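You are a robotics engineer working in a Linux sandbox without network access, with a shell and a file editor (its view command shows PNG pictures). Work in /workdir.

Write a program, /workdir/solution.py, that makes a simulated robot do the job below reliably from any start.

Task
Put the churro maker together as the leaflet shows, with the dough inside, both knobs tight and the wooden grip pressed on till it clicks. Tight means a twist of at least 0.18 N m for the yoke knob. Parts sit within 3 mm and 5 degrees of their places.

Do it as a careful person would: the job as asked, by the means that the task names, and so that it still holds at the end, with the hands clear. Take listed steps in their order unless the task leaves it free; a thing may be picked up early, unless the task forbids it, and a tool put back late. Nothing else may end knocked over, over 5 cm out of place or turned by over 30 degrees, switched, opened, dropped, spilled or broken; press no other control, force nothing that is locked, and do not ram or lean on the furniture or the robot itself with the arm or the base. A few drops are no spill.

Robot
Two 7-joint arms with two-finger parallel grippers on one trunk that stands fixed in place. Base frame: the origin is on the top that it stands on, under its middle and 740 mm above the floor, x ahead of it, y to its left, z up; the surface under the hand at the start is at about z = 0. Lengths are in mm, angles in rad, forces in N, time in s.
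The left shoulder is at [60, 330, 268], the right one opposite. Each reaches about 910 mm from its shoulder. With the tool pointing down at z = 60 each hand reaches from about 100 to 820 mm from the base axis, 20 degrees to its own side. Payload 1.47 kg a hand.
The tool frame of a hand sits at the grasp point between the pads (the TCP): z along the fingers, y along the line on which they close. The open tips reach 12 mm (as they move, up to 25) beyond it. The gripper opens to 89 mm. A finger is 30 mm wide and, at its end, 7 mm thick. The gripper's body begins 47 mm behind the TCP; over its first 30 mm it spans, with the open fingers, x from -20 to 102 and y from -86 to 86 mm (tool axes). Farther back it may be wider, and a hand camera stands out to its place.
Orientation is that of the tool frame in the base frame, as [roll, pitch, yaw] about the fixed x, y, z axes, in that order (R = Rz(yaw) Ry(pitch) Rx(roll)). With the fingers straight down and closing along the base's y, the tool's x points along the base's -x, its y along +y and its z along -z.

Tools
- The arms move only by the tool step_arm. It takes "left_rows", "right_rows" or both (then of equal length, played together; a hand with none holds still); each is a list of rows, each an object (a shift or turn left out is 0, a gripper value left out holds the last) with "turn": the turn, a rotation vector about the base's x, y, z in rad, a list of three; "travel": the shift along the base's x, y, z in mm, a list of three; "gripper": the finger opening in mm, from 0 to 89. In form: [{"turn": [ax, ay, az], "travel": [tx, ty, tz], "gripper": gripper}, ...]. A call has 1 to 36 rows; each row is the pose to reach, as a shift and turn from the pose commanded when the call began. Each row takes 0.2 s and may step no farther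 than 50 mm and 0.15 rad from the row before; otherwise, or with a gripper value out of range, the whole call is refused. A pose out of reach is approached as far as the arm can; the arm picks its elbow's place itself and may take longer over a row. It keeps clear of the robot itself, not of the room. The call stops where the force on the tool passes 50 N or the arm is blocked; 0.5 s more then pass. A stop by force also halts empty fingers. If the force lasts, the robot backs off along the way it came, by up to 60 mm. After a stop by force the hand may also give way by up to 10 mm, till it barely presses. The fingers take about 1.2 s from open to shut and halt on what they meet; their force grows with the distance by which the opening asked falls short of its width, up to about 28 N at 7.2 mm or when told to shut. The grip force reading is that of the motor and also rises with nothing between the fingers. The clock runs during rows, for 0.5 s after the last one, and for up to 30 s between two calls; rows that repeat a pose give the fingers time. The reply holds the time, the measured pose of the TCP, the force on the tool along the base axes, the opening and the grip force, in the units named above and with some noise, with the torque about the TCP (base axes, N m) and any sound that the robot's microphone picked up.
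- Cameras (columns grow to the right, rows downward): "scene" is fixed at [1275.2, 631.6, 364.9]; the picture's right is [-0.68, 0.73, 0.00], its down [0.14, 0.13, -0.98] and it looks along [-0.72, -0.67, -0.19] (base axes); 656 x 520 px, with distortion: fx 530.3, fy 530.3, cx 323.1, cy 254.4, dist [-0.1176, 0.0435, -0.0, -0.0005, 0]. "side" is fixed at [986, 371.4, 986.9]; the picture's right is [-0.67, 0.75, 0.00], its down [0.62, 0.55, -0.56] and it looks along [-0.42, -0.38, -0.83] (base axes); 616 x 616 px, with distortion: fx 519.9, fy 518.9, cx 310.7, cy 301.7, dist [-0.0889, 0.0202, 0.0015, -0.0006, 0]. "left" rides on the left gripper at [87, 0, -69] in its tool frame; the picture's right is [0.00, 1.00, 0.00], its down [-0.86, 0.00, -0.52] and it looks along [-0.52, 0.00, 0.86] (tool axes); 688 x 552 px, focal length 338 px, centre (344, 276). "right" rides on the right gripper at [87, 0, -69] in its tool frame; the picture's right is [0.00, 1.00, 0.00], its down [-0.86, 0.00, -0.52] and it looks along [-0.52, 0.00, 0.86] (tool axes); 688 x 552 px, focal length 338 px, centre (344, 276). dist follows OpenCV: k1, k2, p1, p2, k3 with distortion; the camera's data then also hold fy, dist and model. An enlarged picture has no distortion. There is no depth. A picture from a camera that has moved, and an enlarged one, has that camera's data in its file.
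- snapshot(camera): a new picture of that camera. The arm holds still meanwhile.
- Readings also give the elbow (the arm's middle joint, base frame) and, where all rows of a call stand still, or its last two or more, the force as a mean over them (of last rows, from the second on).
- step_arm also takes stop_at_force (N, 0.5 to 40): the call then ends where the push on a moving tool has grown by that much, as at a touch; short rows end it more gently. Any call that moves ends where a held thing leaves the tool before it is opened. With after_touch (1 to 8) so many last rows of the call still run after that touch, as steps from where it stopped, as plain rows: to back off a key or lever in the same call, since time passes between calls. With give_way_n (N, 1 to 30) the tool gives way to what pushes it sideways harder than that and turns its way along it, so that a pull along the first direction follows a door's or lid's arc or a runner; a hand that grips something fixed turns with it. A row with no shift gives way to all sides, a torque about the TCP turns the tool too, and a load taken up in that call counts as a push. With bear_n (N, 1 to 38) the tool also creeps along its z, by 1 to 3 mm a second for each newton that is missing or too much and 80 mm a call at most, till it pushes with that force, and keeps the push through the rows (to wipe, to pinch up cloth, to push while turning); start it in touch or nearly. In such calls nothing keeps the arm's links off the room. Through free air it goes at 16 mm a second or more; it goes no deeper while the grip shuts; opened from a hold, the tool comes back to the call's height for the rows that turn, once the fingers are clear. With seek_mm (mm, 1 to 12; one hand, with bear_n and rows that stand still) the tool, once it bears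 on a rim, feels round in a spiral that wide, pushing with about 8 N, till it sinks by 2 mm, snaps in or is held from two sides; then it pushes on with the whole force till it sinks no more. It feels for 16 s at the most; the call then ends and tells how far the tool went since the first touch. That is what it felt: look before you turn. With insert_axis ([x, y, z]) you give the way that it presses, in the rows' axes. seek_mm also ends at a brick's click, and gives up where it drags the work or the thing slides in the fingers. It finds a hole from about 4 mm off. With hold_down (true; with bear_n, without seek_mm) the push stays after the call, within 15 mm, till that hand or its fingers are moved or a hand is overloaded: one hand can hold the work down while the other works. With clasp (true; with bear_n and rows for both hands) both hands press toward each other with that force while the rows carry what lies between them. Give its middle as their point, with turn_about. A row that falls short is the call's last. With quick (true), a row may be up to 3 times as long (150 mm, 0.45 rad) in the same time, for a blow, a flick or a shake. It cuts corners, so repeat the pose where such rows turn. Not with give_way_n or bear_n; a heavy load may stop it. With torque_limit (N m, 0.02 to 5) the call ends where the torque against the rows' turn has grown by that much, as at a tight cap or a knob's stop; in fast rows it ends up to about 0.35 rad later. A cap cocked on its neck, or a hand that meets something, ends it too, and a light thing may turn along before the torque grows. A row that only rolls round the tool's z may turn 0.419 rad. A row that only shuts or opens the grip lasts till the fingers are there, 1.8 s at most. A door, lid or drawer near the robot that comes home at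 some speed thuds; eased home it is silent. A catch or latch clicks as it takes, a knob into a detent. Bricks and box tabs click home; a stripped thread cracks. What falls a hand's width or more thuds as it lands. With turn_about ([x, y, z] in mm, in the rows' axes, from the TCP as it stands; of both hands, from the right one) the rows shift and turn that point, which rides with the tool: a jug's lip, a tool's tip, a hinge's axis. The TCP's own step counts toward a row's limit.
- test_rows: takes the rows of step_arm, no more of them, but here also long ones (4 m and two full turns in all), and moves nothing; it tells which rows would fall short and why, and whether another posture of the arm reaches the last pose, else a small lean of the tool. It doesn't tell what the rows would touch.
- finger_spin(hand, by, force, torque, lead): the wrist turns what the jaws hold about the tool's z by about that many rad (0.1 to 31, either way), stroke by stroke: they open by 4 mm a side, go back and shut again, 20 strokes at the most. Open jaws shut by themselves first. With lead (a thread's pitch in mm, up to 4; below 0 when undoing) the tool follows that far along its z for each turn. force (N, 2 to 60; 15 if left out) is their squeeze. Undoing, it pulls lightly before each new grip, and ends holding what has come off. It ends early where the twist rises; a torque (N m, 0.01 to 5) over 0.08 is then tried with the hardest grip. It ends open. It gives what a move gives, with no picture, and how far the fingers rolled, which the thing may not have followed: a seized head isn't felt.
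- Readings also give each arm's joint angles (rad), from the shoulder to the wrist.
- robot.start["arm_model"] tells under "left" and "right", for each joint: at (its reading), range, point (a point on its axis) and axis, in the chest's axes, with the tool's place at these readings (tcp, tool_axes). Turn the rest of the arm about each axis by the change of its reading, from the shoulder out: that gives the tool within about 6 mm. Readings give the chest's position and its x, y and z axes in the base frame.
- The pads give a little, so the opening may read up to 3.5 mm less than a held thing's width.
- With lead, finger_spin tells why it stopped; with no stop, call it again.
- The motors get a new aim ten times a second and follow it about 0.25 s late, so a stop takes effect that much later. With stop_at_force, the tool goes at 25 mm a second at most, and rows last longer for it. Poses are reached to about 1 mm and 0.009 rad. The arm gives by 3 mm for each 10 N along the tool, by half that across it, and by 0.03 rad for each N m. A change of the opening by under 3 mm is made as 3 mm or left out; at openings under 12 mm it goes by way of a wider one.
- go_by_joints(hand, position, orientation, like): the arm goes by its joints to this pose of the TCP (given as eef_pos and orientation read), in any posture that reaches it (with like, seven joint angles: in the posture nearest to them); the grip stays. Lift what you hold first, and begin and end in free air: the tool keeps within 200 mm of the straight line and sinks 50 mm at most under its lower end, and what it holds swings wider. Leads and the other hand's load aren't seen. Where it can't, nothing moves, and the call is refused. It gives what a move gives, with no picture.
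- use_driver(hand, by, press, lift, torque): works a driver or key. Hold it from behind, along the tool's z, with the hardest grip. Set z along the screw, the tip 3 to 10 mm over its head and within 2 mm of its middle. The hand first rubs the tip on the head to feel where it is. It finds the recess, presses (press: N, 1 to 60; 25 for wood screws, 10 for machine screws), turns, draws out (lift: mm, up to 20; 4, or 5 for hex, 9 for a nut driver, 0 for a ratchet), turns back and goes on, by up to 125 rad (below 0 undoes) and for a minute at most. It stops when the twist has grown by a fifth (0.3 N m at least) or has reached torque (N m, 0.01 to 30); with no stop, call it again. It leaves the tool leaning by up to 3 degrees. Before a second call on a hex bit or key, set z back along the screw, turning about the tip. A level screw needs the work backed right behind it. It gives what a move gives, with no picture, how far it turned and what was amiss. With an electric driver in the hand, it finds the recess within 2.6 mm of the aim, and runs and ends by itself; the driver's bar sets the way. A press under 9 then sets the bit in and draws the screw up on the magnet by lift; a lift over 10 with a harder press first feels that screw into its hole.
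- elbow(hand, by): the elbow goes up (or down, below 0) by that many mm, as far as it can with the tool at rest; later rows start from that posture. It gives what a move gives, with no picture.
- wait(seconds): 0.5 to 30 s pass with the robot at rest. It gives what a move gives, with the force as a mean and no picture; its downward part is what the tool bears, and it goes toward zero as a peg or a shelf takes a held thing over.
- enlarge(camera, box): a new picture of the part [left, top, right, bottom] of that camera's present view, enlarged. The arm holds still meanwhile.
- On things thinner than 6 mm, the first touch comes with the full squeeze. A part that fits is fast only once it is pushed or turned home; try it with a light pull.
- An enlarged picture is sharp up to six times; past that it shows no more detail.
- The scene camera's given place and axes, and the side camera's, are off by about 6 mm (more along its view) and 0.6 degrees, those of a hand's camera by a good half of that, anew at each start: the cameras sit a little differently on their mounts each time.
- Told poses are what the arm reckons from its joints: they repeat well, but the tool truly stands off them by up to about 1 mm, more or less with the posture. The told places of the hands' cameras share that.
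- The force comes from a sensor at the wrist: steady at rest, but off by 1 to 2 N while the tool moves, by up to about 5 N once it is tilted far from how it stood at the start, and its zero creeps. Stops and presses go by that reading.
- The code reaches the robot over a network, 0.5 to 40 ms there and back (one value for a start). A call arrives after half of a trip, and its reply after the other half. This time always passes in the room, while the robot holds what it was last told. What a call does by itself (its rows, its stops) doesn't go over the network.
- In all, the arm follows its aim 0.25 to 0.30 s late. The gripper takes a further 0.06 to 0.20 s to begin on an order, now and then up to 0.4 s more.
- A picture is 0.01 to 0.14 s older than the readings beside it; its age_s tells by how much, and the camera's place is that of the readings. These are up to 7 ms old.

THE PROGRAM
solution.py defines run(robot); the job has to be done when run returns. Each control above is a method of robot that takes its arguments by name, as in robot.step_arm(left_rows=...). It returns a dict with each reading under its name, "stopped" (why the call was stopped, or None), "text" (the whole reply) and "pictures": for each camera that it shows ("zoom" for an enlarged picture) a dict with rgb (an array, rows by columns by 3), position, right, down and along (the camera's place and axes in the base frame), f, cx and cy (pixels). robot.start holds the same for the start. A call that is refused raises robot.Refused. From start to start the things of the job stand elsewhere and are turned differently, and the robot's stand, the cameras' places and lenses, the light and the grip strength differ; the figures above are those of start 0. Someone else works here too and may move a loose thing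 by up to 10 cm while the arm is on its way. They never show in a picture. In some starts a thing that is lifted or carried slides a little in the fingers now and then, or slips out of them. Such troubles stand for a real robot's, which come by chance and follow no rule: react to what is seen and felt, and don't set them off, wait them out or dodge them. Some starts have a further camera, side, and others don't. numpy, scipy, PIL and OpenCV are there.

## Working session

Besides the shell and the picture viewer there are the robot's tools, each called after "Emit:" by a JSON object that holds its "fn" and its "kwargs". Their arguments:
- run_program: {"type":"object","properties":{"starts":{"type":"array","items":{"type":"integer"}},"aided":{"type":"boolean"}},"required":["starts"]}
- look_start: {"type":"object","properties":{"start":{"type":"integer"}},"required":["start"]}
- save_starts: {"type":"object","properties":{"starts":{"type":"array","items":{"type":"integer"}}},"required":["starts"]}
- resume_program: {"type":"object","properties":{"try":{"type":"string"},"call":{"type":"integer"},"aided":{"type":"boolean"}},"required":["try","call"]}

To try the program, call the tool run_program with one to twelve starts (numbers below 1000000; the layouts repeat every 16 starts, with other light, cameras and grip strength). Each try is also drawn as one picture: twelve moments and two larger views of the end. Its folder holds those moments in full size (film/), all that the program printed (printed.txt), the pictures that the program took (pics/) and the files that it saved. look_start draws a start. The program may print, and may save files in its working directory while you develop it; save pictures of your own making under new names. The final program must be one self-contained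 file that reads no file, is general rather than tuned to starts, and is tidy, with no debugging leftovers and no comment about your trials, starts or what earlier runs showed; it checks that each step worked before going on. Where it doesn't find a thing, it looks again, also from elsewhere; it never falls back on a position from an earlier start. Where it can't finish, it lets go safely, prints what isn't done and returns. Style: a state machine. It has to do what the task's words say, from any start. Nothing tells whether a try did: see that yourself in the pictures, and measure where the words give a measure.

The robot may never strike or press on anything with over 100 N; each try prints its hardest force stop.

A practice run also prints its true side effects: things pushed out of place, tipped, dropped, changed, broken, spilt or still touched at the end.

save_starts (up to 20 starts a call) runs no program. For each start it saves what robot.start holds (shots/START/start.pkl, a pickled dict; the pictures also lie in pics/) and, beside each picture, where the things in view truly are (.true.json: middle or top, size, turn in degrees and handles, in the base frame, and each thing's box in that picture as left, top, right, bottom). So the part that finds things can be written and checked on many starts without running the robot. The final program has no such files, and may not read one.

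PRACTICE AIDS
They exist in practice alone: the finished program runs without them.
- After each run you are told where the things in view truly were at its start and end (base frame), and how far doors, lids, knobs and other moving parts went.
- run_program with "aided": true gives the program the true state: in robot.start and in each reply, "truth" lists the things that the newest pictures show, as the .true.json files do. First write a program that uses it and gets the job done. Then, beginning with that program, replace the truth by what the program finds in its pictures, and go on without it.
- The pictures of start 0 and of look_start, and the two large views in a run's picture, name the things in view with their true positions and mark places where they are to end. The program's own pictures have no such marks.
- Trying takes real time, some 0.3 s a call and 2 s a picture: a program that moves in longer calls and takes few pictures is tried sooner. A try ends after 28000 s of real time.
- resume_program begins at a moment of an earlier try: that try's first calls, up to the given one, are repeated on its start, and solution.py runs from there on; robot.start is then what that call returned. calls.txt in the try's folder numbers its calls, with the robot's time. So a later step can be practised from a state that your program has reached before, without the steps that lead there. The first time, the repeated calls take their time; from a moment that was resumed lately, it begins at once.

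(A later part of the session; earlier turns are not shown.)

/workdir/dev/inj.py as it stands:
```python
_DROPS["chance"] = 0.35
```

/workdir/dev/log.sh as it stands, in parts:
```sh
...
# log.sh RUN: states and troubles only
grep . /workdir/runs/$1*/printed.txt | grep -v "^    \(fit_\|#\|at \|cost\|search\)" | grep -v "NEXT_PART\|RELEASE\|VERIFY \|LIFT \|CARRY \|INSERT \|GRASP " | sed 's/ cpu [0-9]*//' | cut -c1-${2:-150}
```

Emit:
{"fn": "run_program", "kwargs": {"starts": [99,100,102,104,107,109,110,111], "aided": true}}

```text
start 99: the program ran to its end; ended at 1136 s after 421 calls; force stops 0; side effects: none; picture: runs/032_start99/film.png
truly, at the start (base frame, mm): star nozzle middle [459.0, -203.0, 22.0], turned 29.0 degrees; dough barrel middle [812.0, -74.0, 55.0], turned 102.0 degrees; roll of dough middle [736.0, 94.0, 41.0], turned -14.0 degrees; plunger middle [286.0, -168.0, 57.0], turned 37.0 degrees; yoke bar middle [310.0, 50.0, 30.0], turned -180.0 degrees; yoke knob middle [231.0, -7.0, 23.0], turned -43.0 degrees; yoke knob middle [129.0, -105.0, 23.0], turned 149.0 degrees; plunger grip middle [196.0, -138.0, 29.0], turned 171.0 degrees; churro maker frame middle [510.0, -55.0, 98.0], turned -180.0 degrees; churro work board middle [510.0, -25.0, 19.0], turned -180.0 degrees
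truly, at the end (base frame, mm): star nozzle middle [511.0, -54.0, 68.0], turned 27.0 degrees; dough barrel middle [511.0, -54.0, 115.0], turned 155.0 degrees; roll of dough middle [512.0, -54.0, 101.0], turned -35.0 degrees; plunger middle [511.0, -54.0, 175.0], turned 67.0 degrees; yoke bar middle [510.0, -55.0, 163.0], turned -179.0 degrees; yoke knob middle [566.0, -54.0, 180.0], turned -33.0 degrees; yoke knob middle [454.0, -55.0, 180.0], turned 111.0 degrees; plunger grip middle [511.0, -54.0, 223.0], turned -164.0 degrees
7, -0.14, 0.0] w 45.2 sq 26.8 []
[1094.9 #398 cpu 335] HOLD_ROD grip left 
    #404 step_arm p [506.7, -65.5, 187.4] F [0.8, -0.4, 0.2] T [0.03, 0.0, 0.09] w 28.0 sq 0.2 []
[1108.9 #405 cpu 335] PRESS grip left 
    #411 step_arm p [511.4, -55.3, 241.5] F [-4.0, 2.6, 9.9] T [0.12, -0.04, -0.04] w 45.2 sq 27.5 ['heard: snap']
[1115.5 #412 cpu 335] RELEASE grip left 
[1130.6 #419 cpu 336] VERIFY grip left 
    fit_068 grip 0.93 [511.5 -54.9 207. ] tilt 0.0 yaw -0 | in tool [-0.7 -0.3 63.1] tilt 1.7 yaw -60 | true err [ 0.5 -0.9  0.5] tilt 0
    fit_069 grip 0.95 [511.8 -55.1 206.9] tilt 1.1 yaw -0 | in tool [-0.4 -0.5 63.2] tilt 0.9 yaw -60 | true err [ 0.6 -0.9  0.4] tilt 0
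[1130.6 #420 cpu 336] NEXT_PART grip left 
[1130.6 #420 cpu 336] FINISH grip left 
The churro maker is put together.

start 100: the program ran to its end; ended at 1363 s after 599 calls; force stops 0; side effects: cm grip on the floor; picture: runs/032_start100/film.png
truly, at the start (base frame, mm): star nozzle middle [456.0, -211.0, 20.0], turned 27.0 degrees; dough barrel middle [776.0, 18.0, 55.0], turned 165.0 degrees; roll of dough middle [537.0, 83.0, 41.0], turned 110.0 degrees; plunger middle [550.0, -180.0, 57.0], turned 8.0 degrees; yoke bar middle [310.0, 50.0, 30.0], turned -180.0 degrees; yoke knob middle [175.0, -129.0, 23.0], turned -32.0 degrees; yoke knob middle [175.0, -77.0, 23.0], turned 3.0 degrees; plunger grip middle [256.0, -88.0, 29.0], turned 84.0 degrees; churro maker frame middle [510.0, -55.0, 98.0], turned -180.0 degrees; churro work board middle [510.0, -25.0, 19.0], turned -180.0 degrees
truly, at the end (base frame, mm): star nozzle middle [511.0, -55.0, 68.0], turned 54.0 degrees; dough barrel middle [511.0, -55.0, 115.0], turned 169.0 degrees; roll of dough middle [512.0, -57.0, 101.0], turned -17.0 degrees; plunger middle [511.0, -55.0, 175.0], turned 21.0 degrees; yoke bar middle [510.0, -55.0, 163.0], turned 180.0 degrees; yoke knob middle [454.0, -55.0, 180.0], turned -33.0 degrees; yoke knob middle [566.0, -55.0, 180.0], turned -33.0 degrees; plunger grip middle [-658.0, -443.0, -717.0], turned 168.0 degrees
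fall short: row 18, 19, 20, 21, 22, 23, 24, 25 (row 18: joint 3, 7 at its end (1 is at the shoulder); short by 5.0 mm and 0.873 rad; another po
    test: right hand would fall short: row 19, 20, 21, 22, 23, 24 (row 19: joint 3, 7 at its end (1 is at the shoulder); short by 7.0 mm and 0.925 rad; another posture of
    test: right hand would fall short: row 18, 19, 20, 21, 22, 23, 24 (row 18: joint 3, 7 at its end (1 is at the shoulder); short by 7.0 mm and 1.012 rad; another postur
    search grip []
    search grip []
    search grip []
    search grip [(0.34, [1028.0, 386.0, 23.0], 140), (0.33, [853.0, 405.0, 19.0], 62), (0.32, [1028.0, 387.0, 23.0], 140)]
LOCATE: the grip is not to be seen
[1351.4 #596 cpu 257] GIVE_UP grip right 
[1358.5 #598 cpu 257] FINISH grip right 
Not done: grip

start 102: the program ran to its end; ended at 732 s after 375 calls; force stops 0; side effects: none; picture: runs/032_start102/film.png
truly, at the start (base frame, mm): star nozzle middle [687.0, -148.0, 34.0], turned 103.0 degrees; dough barrel middle [789.0, -83.0, 55.0], turned 87.0 degrees; roll of dough middle [573.0, 91.0, 41.0], turned 80.0 degrees; plunger middle [442.0, -162.0, 57.0], turned -88.0 degrees; yoke bar middle [310.0, 50.0, 30.0], turned -180.0 degrees; yoke knob middle [190.0, -183.0, 23.0], turned 155.0 degrees; yoke knob middle [146.0, -45.0, 23.0], turned -3.0 degrees; plunger grip middle [363.0, -43.0, 29.0], turned -104.0 degrees; churro maker frame middle [510.0, -55.0, 98.0], turned -180.0 degrees; churro work board middle [510.0, -25.0, 19.0], turned -180.0 degrees; leaflet middle [749.0, -330.0, 133.0], turned 179.0 degrees
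truly, at the end (base frame, mm): star nozzle middle [511.0, -54.0, 68.0], turned 70.0 degrees; dough barrel middle [511.0, -54.0, 115.0], turned 102.0 degrees; roll of dough middle [510.0, -55.0, 101.0], turned 66.0 degrees; plunger middle [511.0, -55.0, 175.0], turned -76.0 degrees; yoke bar middle [510.0, -54.0, 163.0], turned -180.0 degrees; yoke knob middle [471.0, -187.0, 23.0], turned 161.0 degrees; yoke knob middle [146.0, -45.0, 23.0], turned -3.0 degrees; plunger grip middle [363.0, -43.0, 29.0], turned -104.0 degrees; churro maker frame middle [510.0, -55.0, 98.0], turned -180.0 degrees; churro work board middle [510.0, -25.0, 19.0], turned -180.0 degrees; leaflet middle [749.0, -330.0, 133.0], turned 179.0 degrees
-189.0, 13.0], 25)]
    at [ 470.7 -188.1   33. ] tilt 0.0 yaw 171  | true err [-0.3 -1.1 -0.5] tilt 180
[ 704.8 #351 cpu 234] GRASP knob left 
GRASP: there is no way to take the knob
[ 704.8 #351 cpu 234] RECOVER knob left [-0.3  0.7  1.3  2.1 -1.3  0.6 -0.2]
RECOVER: the arm fell short of its goal
[ 716.0 #356 cpu 234] RECOVER knob left [-0.5  0.7  1.5  2.1 -1.1  0.7 -0.3]
RECOVER: the arm fell short of its goal
[ 720.3 #361 cpu 234] RECOVER knob left [-0.5  0.7  1.5  2.1 -1.1  0.7 -0.3]
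RECOVER: the arm fell short of its goal
[ 724.6 #366 cpu 234] RECOVER knob left [-0.5  0.7  1.5  2.1 -1.1  0.7 -0.3]
RECOVER: the arm fell short of its goal
[ 729.0 #371 cpu 234] GIVE_UP knob left 
[ 730.7 #373 cpu 234] FINISH knob left 
FINISH: the arm fell short of its goal
Not done: knob, knob, grip

start 104: the program ran to its end; ended at 1140 s after 465 calls; force stops 3, the hardest at 76 N; side effects: none; picture: runs/032_start104/film.png
truly, at the start (base frame, mm): star nozzle middle [685.0, -108.0, 32.0], turned 46.0 degrees; dough barrel middle [762.0, -17.0, 55.0], turned -44.0 degrees; roll of dough middle [293.0, 107.0, 41.0], turned 178.0 degrees; plunger middle [447.0, -213.0, 45.0], turned 124.0 degrees; yoke bar middle [260.0, 50.0, 30.0], turned 180.0 degrees; yoke knob middle [137.0, -87.0, 23.0], turned 93.0 degrees; yoke knob middle [255.0, -35.0, 23.0], turned 161.0 degrees; plunger grip middle [102.0, -12.0, 29.0], turned -13.0 degrees; churro maker frame middle [460.0, -55.0, 98.0], turned -180.0 degrees; churro work board middle [460.0, -25.0, 19.0], turned -180.0 degrees
truly, at the end (base frame, mm): star nozzle middle [461.0, -55.0, 68.0], turned 73.0 degrees; dough barrel middle [461.0, -55.0, 115.0], turned -23.0 degrees; roll of dough middle [461.0, -55.0, 101.0], turned 151.0 degrees; plunger middle [461.0, -55.0, 175.0], turned 105.0 degrees; yoke bar middle [460.0, -54.0, 163.0], turned -180.0 degrees; yoke knob middle [516.0, -55.0, 180.0], turned 90.0 degrees; yoke knob middle [404.0, -55.0, 180.0], turned 164.0 degrees; plunger grip middle [461.0, -55.0, 223.0], turned 36.0 degrees
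, 0.03, -0.03] w 45.1 sq 26.8 []
[1099.0 #442 cpu 204] HOLD_ROD grip right 
    #448 step_arm p [460.6, -45.2, 187.0] F [0.8, 0.1, -0.4] T [-0.08, 0.01, -0.12] w 28.0 sq 0.2 []
[1113.8 #449 cpu 204] PRESS grip right 
    #455 step_arm p [462.6, -53.6, 240.6] F [-2.2, -1.2, 13.3] T [0.13, 0.09, -0.04] w 45.1 sq 27.1 ['heard: snap']
[1120.4 #456 cpu 204] RELEASE grip right 
[1135.9 #463 cpu 204] VERIFY grip right 
    fit_073 grip 0.81 [461.3 -54.5 207. ] tilt 0.0 yaw 1 | in tool [ 0.4 -0.  61.9] tilt 1.6 yaw 50 | true err [0.3 0.5 0.5] tilt 0
    fit_074 grip 0.88 [461.8 -53.8 206.7] tilt 2.0 yaw 1 | in tool [ 1.3 -0.1 62.1] tilt 3.6 yaw 50 | true err [0.5 0.7 0.2] tilt 0
[1135.9 #464 cpu 205] NEXT_PART grip right 
[1135.9 #464 cpu 205] FINISH grip right 
The churro maker is put together.

start 107: the program ran to its end; ended at 1037 s after 489 calls; force stops 0; side effects: cm dough was dropped, not set down; cm nozzle was dropped, not set down; cm plunger was dropped, not set down; picture: runs/032_start107/film.png
truly, at the start (base frame, mm): star nozzle middle [675.0, -159.0, 34.0], turned -24.0 degrees; dough barrel middle [698.0, 7.0, 55.0], turned -77.0 degrees; roll of dough middle [609.0, 119.0, 41.0], turned -124.0 degrees; plunger middle [366.0, -63.0, 57.0], turned -39.0 degrees; yoke bar middle [310.0, 50.0, 30.0], turned -180.0 degrees; yoke knob middle [236.0, -63.0, 23.0], turned -71.0 degrees; yoke knob middle [149.0, -66.0, 23.0], turned -32.0 degrees; plunger grip middle [272.0, -136.0, 29.0], turned -160.0 degrees; churro maker frame middle [510.0, -55.0, 98.0], turned -180.0 degrees; churro work board middle [510.0, -25.0, 19.0], turned -180.0 degrees
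truly, at the end (base frame, mm): star nozzle middle [509.0, -54.0, 68.0], turned -16.0 degrees; dough barrel middle [509.0, -54.0, 115.0], turned -69.0 degrees; roll of dough middle [508.0, -53.0, 101.0], turned -149.0 degrees; plunger middle [354.0, -104.0, 26.0], turned -42.0 degrees; yoke bar middle [310.0, 50.0, 30.0], turned -180.0 degrees; yoke knob middle [236.0, -63.0, 23.0], turned -71.0 degrees; yoke knob middle [149.0, -66.0, 23.0], turned -32.0 degrees; plunger grip middle [271.0, -138.0, 29.0], turned -166.0 degrees
355.0, -105.0, 29.0], 105), (0.48, [354.0, -104.0, 26.0], 102), (0.45, [354.0, -104.0, 26.0], 102)]
    search plunger [(0.61, [355.0, -104.0, 26.0], 104), (0.59, [354.0, -104.0, 26.0], 102), (0.45, [351.0, -102.0, 26.0], 102)]
    search plunger [(0.65, [353.0, -103.0, 26.0], 102), (0.65, [353.0, -103.0, 26.0], 102), (0.59, [353.0, -103.0, 26.0], 101)]
    at [380.7 -69.   35.7] tilt 78.0 yaw 51  | true err [-1.1  0.9  0.4] tilt 102
[1020.1 #482 cpu 350] GRASP plunger left 
    fit_037 plunger 0.13 [381.1 -69.3  35.7] tilt 78.0 yaw 52 | in tool [-36.1  -0.4  92. ] tilt 57.2 yaw 0 | true err [-0.2  0.2  0.4] tilt 102
GRASP: the plunger is no longer where it was
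[1026.0 #485 cpu 350] GIVE_UP plunger left 
[1029.5 #487 cpu 350] FINISH plunger left 
Not done: plunger, yoke, knob, knob, grip

start 109: the program ran to its end; ended at 1234 s after 642 calls; force stops 0; side effects: none; picture: runs/032_start109/film.png
truly, at the start (base frame, mm): star nozzle middle [649.0, -167.0, 34.0], turned 104.0 degrees; dough barrel middle [820.0, -24.0, 55.0], turned -83.0 degrees; roll of dough middle [502.0, 60.0, 41.0], turned 170.0 degrees; plunger middle [322.0, -63.0, 57.0], turned -29.0 degrees; yoke bar middle [310.0, 50.0, 30.0], turned -180.0 degrees; yoke knob middle [208.0, -79.0, 23.0], turned -90.0 degrees; yoke knob middle [113.0, -80.0, 23.0], turned -86.0 degrees; plunger grip middle [194.0, -168.0, 29.0], turned 157.0 degrees; churro maker frame middle [510.0, -55.0, 98.0], turned -180.0 degrees; churro work board middle [510.0, -25.0, 19.0], turned -180.0 degrees
truly, at the end (base frame, mm): star nozzle middle [509.0, -56.0, 68.0], turned -22.0 degrees; dough barrel middle [509.0, -55.0, 115.0], turned -95.0 degrees; roll of dough middle [507.0, -53.0, 101.0], turned 154.0 degrees; plunger middle [509.0, -55.0, 175.0], turned -165.0 degrees; yoke bar middle [509.0, -54.0, 163.0], turned 180.0 degrees; yoke knob middle [566.0, -55.0, 180.0], turned -81.0 degrees; yoke knob middle [54.0, -85.0, 11.0], turned -83.0 degrees; plunger grip middle [194.0, -168.0, 29.0], turned 157.0 degrees
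4.0, -84.0, 10.0], 179), (0.43, [55.0, -83.0, 4.0], 24)]
    at [ 54. -84.  21.] tilt 0.0 yaw -164  | true err [-0.   1.  -0.5] tilt 180
[1193.4 #625 cpu 304] GRASP knob right 
GRASP: there is no way to take the knob
[1193.4 #625 cpu 304] RECOVER knob right [ 1.  -0.9  0.6  2.8  0.5  1.1 -1.8]
[1209.2 #630 cpu 304] NEXT_PART knob right 
[1209.2 #630 cpu 304] LOCATE knob right [-0.8 -0.7 -0.   2.4 -0.   1.5  0. ]
    search knob [(0.66, [54.0, -84.0, 10.0], 180), (0.61, [54.0, -84.0, 10.0], 179), (0.42, [55.0, -83.0, 4.0], 24)]
    at [ 54.1 -83.8  21. ] tilt 0.0 yaw 170  | true err [ 0.1  1.2 -0.5] tilt 180
[1219.0 #638 cpu 308] GRASP knob right 
GRASP: there is no way to take the knob
[1219.0 #638 cpu 309] GIVE_UP knob right 
[1225.9 #640 cpu 309] FINISH knob right 
Not done: knob, grip

start 110: the program ran to its end; ended at 932 s after 352 calls; force stops 0; side effects: none; picture: runs/032_start110/film.png
truly, at the start (base frame, mm): star nozzle middle [624.0, -151.0, 34.0], turned -161.0 degrees; dough barrel middle [764.0, -41.0, 55.0], turned 85.0 degrees; roll of dough middle [397.0, 52.0, 41.0], turned -94.0 degrees; plunger middle [293.0, -156.0, 57.0], turned 15.0 degrees; yoke bar middle [260.0, 50.0, 30.0], turned -180.0 degrees; yoke knob middle [171.0, -15.0, 23.0], turned 161.0 degrees; yoke knob middle [89.0, -20.0, 23.0], turned -125.0 degrees; plunger grip middle [131.0, -92.0, 29.0], turned -80.0 degrees; churro maker frame middle [460.0, -55.0, 98.0], turned -180.0 degrees; leaflet middle [630.0, -333.0, 133.0], turned 177.0 degrees; churro work board middle [460.0, -25.0, 19.0], turned -180.0 degrees
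truly, at the end (base frame, mm): star nozzle middle [461.0, -56.0, 68.0], turned -140.0 degrees; dough barrel middle [460.0, -55.0, 115.0], turned 97.0 degrees; roll of dough middle [460.0, -54.0, 101.0], turned -106.0 degrees; plunger middle [460.0, -55.0, 175.0], turned 17.0 degrees; yoke bar middle [460.0, -55.0, 163.0], turned 180.0 degrees; yoke knob middle [516.0, -55.0, 180.0], turned 98.0 degrees; yoke knob middle [404.0, -55.0, 180.0], turned -92.0 degrees; plunger grip middle [460.0, -55.0, 223.0], turned -110.0 degrees
4, -0.03, 0.02] w 45.6 sq 27.1 []
[ 892.6 #331 cpu 166] HOLD_ROD grip right 
    #337 step_arm p [460.5, -44.2, 187.1] F [-0.2, -1.9, 3.1] T [0.48, -0.04, 0.05] w 28.0 sq 0.0 []
[ 907.2 #338 cpu 166] PRESS grip right 
    #342 step_arm p [461.4, -53.2, 240.8] F [-1.3, -0.9, 10.1] T [0.08, 0.11, 0.01] w 45.6 sq 27.5 ['heard: snap']
[ 911.9 #343 cpu 166] RELEASE grip right 
[ 927.1 #350 cpu 166] VERIFY grip right 
    fit_066 grip 0.86 [461.3 -53.8 207. ] tilt 0.0 yaw 0 | in tool [ 0.2 -0.  64.8] tilt 0.6 yaw 50 | true err [1.3 1.2 0.5] tilt 0
    fit_067 grip 0.88 [462.  -52.9 207.1] tilt 2.1 yaw 0 | in tool [ 1.4 -0.  64.7] tilt 1.6 yaw 50 | true err [1.6 1.6 0.6] tilt 0
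[ 927.1 #351 cpu 166] NEXT_PART grip right 
[ 927.1 #351 cpu 166] FINISH grip right 
The churro maker is put together.

start 111: the program ran to its end; ended at 851 s after 416 calls; force stops 0; side effects: none; picture: runs/032_start111/film.png
truly, at the start (base frame, mm): star nozzle middle [478.0, -181.0, 34.0], turned -143.0 degrees; dough barrel middle [776.0, -82.0, 55.0], turned 143.0 degrees; roll of dough middle [638.0, 77.0, 41.0], turned -42.0 degrees; plunger middle [350.0, -175.0, 57.0], turned 88.0 degrees; yoke bar middle [310.0, 50.0, 30.0], turned -180.0 degrees; yoke knob middle [128.0, 15.0, 23.0], turned -24.0 degrees; yoke knob middle [268.0, -134.0, 23.0], turned 144.0 degrees; plunger grip middle [160.0, -101.0, 29.0], turned 119.0 degrees; churro maker frame middle [510.0, -55.0, 98.0], turned -180.0 degrees; churro work board middle [510.0, -25.0, 19.0], turned -180.0 degrees; leaflet middle [777.0, -320.0, 133.0], turned -175.0 degrees
truly, at the end (base frame, mm): star nozzle middle [511.0, -54.0, 68.0], turned -75.0 degrees; dough barrel middle [512.0, -54.0, 115.0], turned 157.0 degrees; roll of dough middle [511.0, -56.0, 101.0], turned -62.0 degrees; plunger middle [542.0, -38.0, 168.0], turned 124.0 degrees; yoke bar middle [310.0, 50.0, 30.0], turned -180.0 degrees; yoke knob middle [128.0, 15.0, 23.0], turned -24.0 degrees; yoke knob middle [268.0, -134.0, 23.0], turned 144.0 degrees; plunger grip middle [160.0, -101.0, 29.0], turned 119.0 degrees
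 1.8]
[ 788.1 #387 cpu 262] NEXT_PART plunger right 
[ 788.1 #387 cpu 262] LOCATE plunger right [-2.7  1.1  2.5  2.3 -0.6  1.8  0.8]
    test: right hand would fall short: row 18, 19, 20, 21, 22, 23, 24, 25 (row 18: joint 3, 7 at its end (1 is at the shoulder); short by 6.0 mm and 0.873 rad; another po
    search plunger [(0.18, [558.0, -286.0, 14.0], 102)]
    search plunger []
    search plunger [(0.34, [643.0, -400.0, 49.0], 19), (0.34, [644.0, -400.0, 49.0], 21), (0.34, [643.0, -399.0, 49.0], 19)]
    search plunger [(0.14, [573.0, -5.0, 38.0], 102), (0.12, [645.0, 25.0, 26.0], 102), (0.12, [353.0, 399.0, 14.0], 102)]
LOCATE: the plunger is not to be seen
[ 836.5 #413 cpu 280] GIVE_UP plunger right 
[ 846.4 #415 cpu 280] FINISH plunger right 
Not done: plunger, yoke, knob, knob, grip
```

```bash
cd /workdir/dev; for r in 104 107; do echo == $r; grep . ../runs/032_start$r/printed.txt | grep -v "^    \(fit_\|at \|cost\|search\|frame\)" | grep -v "^    #.*\[\]$" | grep -v "NEXT_PART\|RELEASE\|VERIFY \|LIFT \|GRASP \|CARRY \|fingers rolled" | sed 's/ cpu [0-9]*//; s/; the commanded pose.*//' | cut -c1-200 | head -75; done
```

```text
== 104
[   0.0 #0] SURVEY nozzle left 
[  94.7 #25] LOCATE nozzle left [-0.2  0.6  1.3  1.5 -0.6  1.4 -1.6]
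[ 132.2 #43] SET_DOWN nozzle right 
[ 145.2 #51] LOCATE nozzle right [ 1.9  0.8 -1.3  2.4 -0.8 -0.5  1.5]
[ 173.2 #68] INSERT nozzle right 
    #72 step_arm p [461.1, -55.7, 93.6] F [0.6, -0.3, 0.6] T [0.05, 0.1, -0.02] w 56.3 sq 27.2 ['stopped in row 16 (right hand): the force on the tool changed by as much as was asked
[ 182.9 #75] LOCATE barrel right [ 0.8  0.2 -0.3  2.1  0.1  0.8  0. ]
[ 207.0 #90] SET_DOWN barrel right 
[ 219.5 #98] LOCATE barrel right [ 0.7  0.2  0.   2.2  0.3  0.3 -0.6]
[ 247.0 #115] INSERT barrel right 
    #119 step_arm p [460.9, -55.4, 144.6] F [0.1, 0.4, -1.6] T [-0.07, 0.01, -0.01] w 49.9 sq 28.2 ['stopped in row 15 (right hand): the force on the tool changed by as much as was asked
[ 256.6 #122] LOCATE dough right [ 0.6  0.1 -0.   2.   0.   1.  -0.1]
[ 285.7 #140] INSERT dough right 
[ 295.9 #147] LOCATE plunger right [ 0.7  0.1 -0.1  2.   0.   1.1 -0.3]
    INJECTED drop at [462.3, -98.9, 272.1]
    #164 step_arm p [462.3, -98.9, 272.1] F [0.4, -0.1, -0.2] T [0.02, 0.04, -0.01] w 34.7 sq 0.2 ['heard: thud']
CARRY: INJECTED drop
[ 322.6 #164] RECOVER plunger right [ 0.7 -0.  -0.2  2.  -0.   1.2 -0.3]
[ 330.9 #168] LOCATE plunger right [-0.1 -0.8 -0.5  2.3 -0.3  1.6  0.4]
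GRASP: there is no way to take the plunger
[ 352.3 #183] RECOVER plunger right [ 0.5 -0.2 -0.4  2.3 -0.1  1.  -1.3]
[ 365.6 #187] LOCATE plunger right [-0.3 -0.8 -0.4  2.4 -0.3  1.5  0.3]
    #210 step_arm p [501.5, -328.1, 260.9] F [0.2, 0.2, 0.7] T [-0.01, 0.05, 0.04] w 22.1 sq 0.0 ['stopped in row 12 (right hand): the force on the tool passed its limit at 50 N (the readings are from
GRASP: stopped in row 12 (right hand): the force on the tool passed its limit at 50 N (the readings are from after the stop)
[ 408.7 #210] RECOVER plunger right [ 0.1  0.5 -0.6  1.5  0.8  2.1 -2.8]
[ 419.8 #215] LOCATE plunger right [-0.2 -0.8 -0.4  2.3 -0.3  1.6  0.3]
    #225 step_arm p [501.9, -326.9, 259.1] F [-1.1, 0.5, 4.2] T [-0.24, -0.02, -0.04] w 22.4 sq 0.4 ['stopped in row 13 (right hand): the force on the tool passed its limit at 76 N (the readings are f
GRASP: stopped in row 13 (right hand): the force on the tool passed its limit at 76 N (the readings are from after the stop)
[ 435.3 #225] RECOVER plunger right [ 0.1  0.5 -0.6  1.5  0.8  2.1 -2.8]
[ 446.5 #230] LOCATE plunger right [-0.2 -0.8 -0.4  2.3 -0.3  1.6  0.4]
    #240 step_arm p [501.6, -327.6, 259.9] F [1.0, -0.9, 3.0] T [-0.14, -0.02, 0.03] w 22.1 sq 0.1 ['stopped in row 12 (right hand): the force on the tool passed its limit at 53 N (the readings are fr
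GRASP: stopped in row 12 (right hand): the force on the tool passed its limit at 53 N (the readings are from after the stop)
[ 462.2 #240] RECOVER plunger right [ 0.2  0.6 -0.7  1.5  0.8  2.1 -2.8]
[ 473.3 #245] LOCATE plunger right [-0.1 -0.8 -0.5  2.3 -0.3  1.6  0.4]
[ 496.1 #260] SET_DOWN plunger right 
[ 510.8 #268] LOCATE plunger right [ 0.9  0.8 -0.2  1.2  0.2  1.5  0.1]
[ 530.2 #283] SET_DOWN plunger right 
[ 544.1 #291] LOCATE plunger right [ 0.5  1.  -0.   1.   0.7  1.8  0.7]
[ 573.1 #308] INSERT plunger right 
[ 583.1 #315] LOCATE yoke right [ 0.8  0.  -0.2  1.9  0.   1.2 -0.3]
[ 604.7 #332] INSERT yoke right 
    #337 step_arm p [461.4, -54.7, 185.6] F [0.4, -0.1, 0.3] T [0.01, -0.07, -0.01] w 30.1 sq 27.7 ['stopped in row 3 (right hand): the force on the tool changed by as much as was asked
[ 619.5 #340] LOCATE knob right [ 0.6  0.1 -0.   2.   0.   1.1  0.6]
[ 658.4 #359] INSERT knob left 
    #363 step_arm p [516.5, -55.3, 210.3] F [0.7, 0.5, 0.2] T [-0.08, -0.01, 0.02] w 27.2 sq 27.8 ['stopped in row 7 (left hand): the force on the tool changed by as much as was asked
[ 663.0 #363] TIGHTEN knob left 
[ 828.8 #369] LOCATE knob left [-1.6 -0.9  1.7  1.4  0.9  1.5 -0.2]
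[ 854.6 #386] INSERT knob left 
    #390 step_arm p [404.6, -55.4, 210.2] F [0.1, 0.4, 0.7] T [-0.06, 0.03, -0.01] w 27.5 sq 28.3 ['stopped in row 9 (left hand): the force on the tool changed by as much as was asked
[ 859.6 #390] TIGHTEN knob left 
[1026.2 #396] LOCATE grip left [-1.1 -0.7  1.6  1.8  0.7  1.4 -0.3]
[1056.4 #413] SET_DOWN grip right 
[1068.4 #421] LOCATE grip right [ 0.7 -0.1  0.2  2.6 -0.   0.9 -0.1]
[1093.9 #438] INSERT grip right 
[1099.0 #442] HOLD_ROD grip right 
[1113.8 #449] PRESS grip right 
    #455 step_arm p [462.6, -53.6, 240.6] F [-2.2, -1.2, 13.3] T [0.13, 0.09, -0.04] w 45.1 sq 27.1 ['heard: snap']
[1135.9 #464] FINISH grip right 
The churro maker is put together.
== 107
[   0.0 #0] SURVEY nozzle left 
[  93.0 #25] LOCATE nozzle left [-0.1  0.7  1.2  1.3 -0.7  1.5 -1.6]
    INJECTED drop at [626.4, -119.7, 217.8]
    #45 step_arm p [626.4, -119.7, 217.8] F [0.3, -0.2, -0.4] T [0.0, 0.05, 0.01] w 83.6 sq 0.0 ['heard: thud']
CARRY: INJECTED drop
[ 129.4 #45] RECOVER nozzle right [ 0.3  0.5  0.   1.4 -0.   1.2 -0.2]
[ 138.1 #49] LOCATE nozzle right [-0.3 -0.8 -0.3  2.4 -0.2  1.5  0.3]
[ 182.3 #70] SET_DOWN nozzle right 
[ 195.3 #78] LOCATE nozzle right [0.4 1.  0.1 1.  0.6 1.6 0.9]
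[ 223.9 #95] INSERT nozzle right 
    #99 step_arm p [510.3, -54.6, 94.1] F [0.5, 0.3, -0.3] T [0.02, 0.01, 0.04] w 56.5 sq 27.4 ['stopped in row 17 (right hand): the force on the tool changed by as much as was asked
[ 233.9 #102] LOCATE barrel right [ 0.6  0.3 -0.   2.   0.   0.9  0. ]
[ 259.0 #117] SET_DOWN barrel right 
    #123 step_arm p [479.0, 89.7, 77.0] F [-0.1, 0.1, -2.4] T [0.03, -0.05, 0.0] w 49.6 sq 27.0 ['stopped in row 8 (right hand): the force on the tool changed by as much as was asked
[ 271.8 #125] LOCATE barrel right [ 0.6  0.3  0.2  2.   0.   0.6 -0.3]
[ 299.7 #142] INSERT barrel right 
    #146 step_arm p [510.4, -54.5, 144.2] F [0.4, 0.1, -2.4] T [-0.04, 0.06, 0.0] w 48.7 sq 27.5 ['stopped in row 15 (right hand): the force on the tool changed by as much as was asked
[ 309.8 #149] LOCATE dough right [ 0.4  0.2  0.2  1.9 -0.1  1.1 -0.1]
    INJECTED drop at [509.1, -54.9, 241.7]
    #169 step_arm p [509.1, -54.9, 241.7] F [0.1, 0.2, -0.1] T [-0.03, 0.02, 0.0] w 63.6 sq 0.0 ['heard: thud']
CARRY: INJECTED drop
[ 344.6 #169] RECOVER dough left [-0.1  0.8  1.3  1.4 -0.8  1.5  0.3]
[ 353.9 #173] LOCATE dough left [-2.6  1.2  2.5  2.3 -0.7  1.9  0.9]
    test: left hand would fall short: row 19, 20, 21, 22, 23, 24, 25, 26, 27 (row 19: joint 3, 7 at its end (1 is at the shoulder); short by 7.0 mm and 0.925 rad; another
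    test: left hand would fall short: row 20, 21, 22, 23, 24, 25, 26 (row 20: joint 7 at its end (1 is at the shoulder); short by 3.0 mm and 0.454 rad; another posture of
    test: left hand would fall short: row 21, 22, 23, 24, 25 (row 21: joint 7 at its end (1 is at the shoulder); short by 3.0 mm and 0.611 rad; another posture of the arm
    test: left hand would fall short: row 20, 21, 22, 23, 24, 25 (row 20: joint 3, 7 at its end (1 is at the shoulder); short by 4.0 mm and 0.559 rad; another posture of 
    test: left hand would fall short: row 21, 22, 23, 25 (row 21: joint 3, 7 at its end (1 is at the shoulder); short by 4.0 mm and 0.593 rad; another posture of the arm 
    test: left hand would fall short: row 16, 17, 18, 19, 20, 21, 22, 23, 24, 25 (row 16: joint 3, 7 at its end (1 is at the shoulder); short by 2.0 mm and 1.92 rad; anot
[ 434.4 #202] LOCATE plunger right [ 0.1  0.2  0.5  1.8 -0.1  1.2 -1.7]
    INJECTED drop at [394.1, -59.2, 272.9]
    #219 step_arm p [394.1, -59.2, 272.9] F [0.6, -0.2, -0.7] T [0.03, 0.08, 0.01] w 34.9 sq 0.1 ['heard: thud']
CARRY: INJECTED drop
[ 464.8 #219] RECOVER plunger right [ 0.1 -0.2  0.5  2.1  0.1  1.2 -0.3]
[ 473.3 #223] LOCATE plunger right [-0.7 -0.7 -0.1  2.4 -0.1  1.5  0.1]
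[ 509.7 #244] SET_DOWN plunger right 
[ 521.0 #252] LOCATE plunger right [-0.2 -0.1  0.8  2.5  0.   0.8 -0.2]
    test: left hand would fall short: row 17, 18, 19, 20, 21 (row 17: the arm would meet the other arm; short by 47.0 mm and 0.0 rad; another posture of the arm reaches t
    test: left hand would fall short: row 17, 18, 19, 20, 21 (row 17: the arm would meet the other arm; short by 51.0 mm and 0.0 rad; another posture of the arm reaches t
    test: left hand would fall short: row 17, 18, 19, 20, 21 (row 17: the arm would meet the other arm; short by 47.0 mm and 0.0 rad; another posture of the arm reaches t
    test: left hand would fall short: row 17, 18, 19, 20, 21 (row 17: the arm would meet the other arm; short by 51.0 mm and 0.0 rad; another posture of the arm reaches t
GRASP: the plunger is no longer where it was
[ 546.6 #269] RECOVER plunger left [ 0.9  1.1  0.7  1.1 -1.   1.9 -0.7]
[ 558.4 #274] LOCATE plunger left [-0.8 -0.7 -0.1  2.4 -0.   1.5  0.1]
GRASP: the plunger is no longer where it was
[ 635.9 #308] RECOVER plunger left [ 0.9  0.9  0.6  1.4 -1.   1.7 -0.5]
[ 647.8 #313] LOCATE plunger left [-0.5 -0.7 -0.3  2.4 -0.2  1.5  0.2]
GRASP: the plunger is no longer where it was
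[ 707.5 #341] RECOVER plunger left [ 1.   0.8  0.5  1.4 -0.9  1.6 -0.6]
[ 719.4 #346] LOCATE plunger left [-0.3 -0.8 -0.3  2.3 -0.2  1.5  0.3]
GRASP: the plunger is no longer where it was
[ 778.6 #374] RECOVER plunger left [ 1.1  0.8  0.4  1.4 -0.8  1.6 -0.6]
[ 790.5 #379] LOCATE plunger left [-0.2 -0.8 -0.4  2.3 -0.3  1.6  0.3]
GRASP: the plunger is no longer where it was
[ 849.0 #407] RECOVER plunger left [ 1.1  0.8  0.3  1.4 -0.8  1.6 -0.6]
[ 860.7 #412] LOCATE plunger left [-0.2 -0.8 -0.4  2.3 -0.3  1.6  0.4]
GRASP: the plunger is no longer where it was
[ 954.5 #452] RECOVER plunger left [ 1.2  0.8  0.2  1.4 -0.7  1.6 -0.6]
[ 966.5 #457] LOCATE plunger left [-0.1 -0.8 -0.5  2.3 -0.3  1.6  0.4]
GRASP: the plunger is no longer where it was
[1026.0 #485] GIVE_UP plunger left 
[1029.5 #487] FINISH plunger left 
Not done: plunger, yoke, knob, knob, grip
```

```bash
cd /workdir/dev; ls; wc -l p*.py dbg.py inj.py; cat build.sh
```

```text
bak
base0.py
build.sh
collect.py
data.py
dbg.py
dims.py
ed.py
exp.py
fits.py
inj.py
lib.py
log.sh
mont.py
p1_geom.py
p2_shapes.py
p3_vision.py
p4_find.py
p5_plan.py
p6_arm.py
p7_cell.py
p8_job.py
parts.py
rect.py
res.py
resume.py
t.py
t_bias.py
t_cal.py
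t_col.py
t_dim.py
t_dim2.py
t_find.py
t_frame.py
t_knob.py
t_knob2.py
t_meas.py
t_neg.py
t_parts.py
t_plan.py
t_ver.py
x.py
   90 p1_geom.py
  184 p2_shapes.py
  270 p3_vision.py
  238 p4_find.py
  372 p5_plan.py
  138 p6_arm.py
  223 p7_cell.py
  384 p8_job.py
   11 parts.py
  107 dbg.py
    1 inj.py
 2018 total
#!/bin/bash
cd /workdir/dev; cat p[1-9]_*.py > ../solution.py; [ "$1" = clean ] || cat dbg.py "$@" >> ../solution.py; python -m py_compile ../solution.py && wc -l ../solution.py
```

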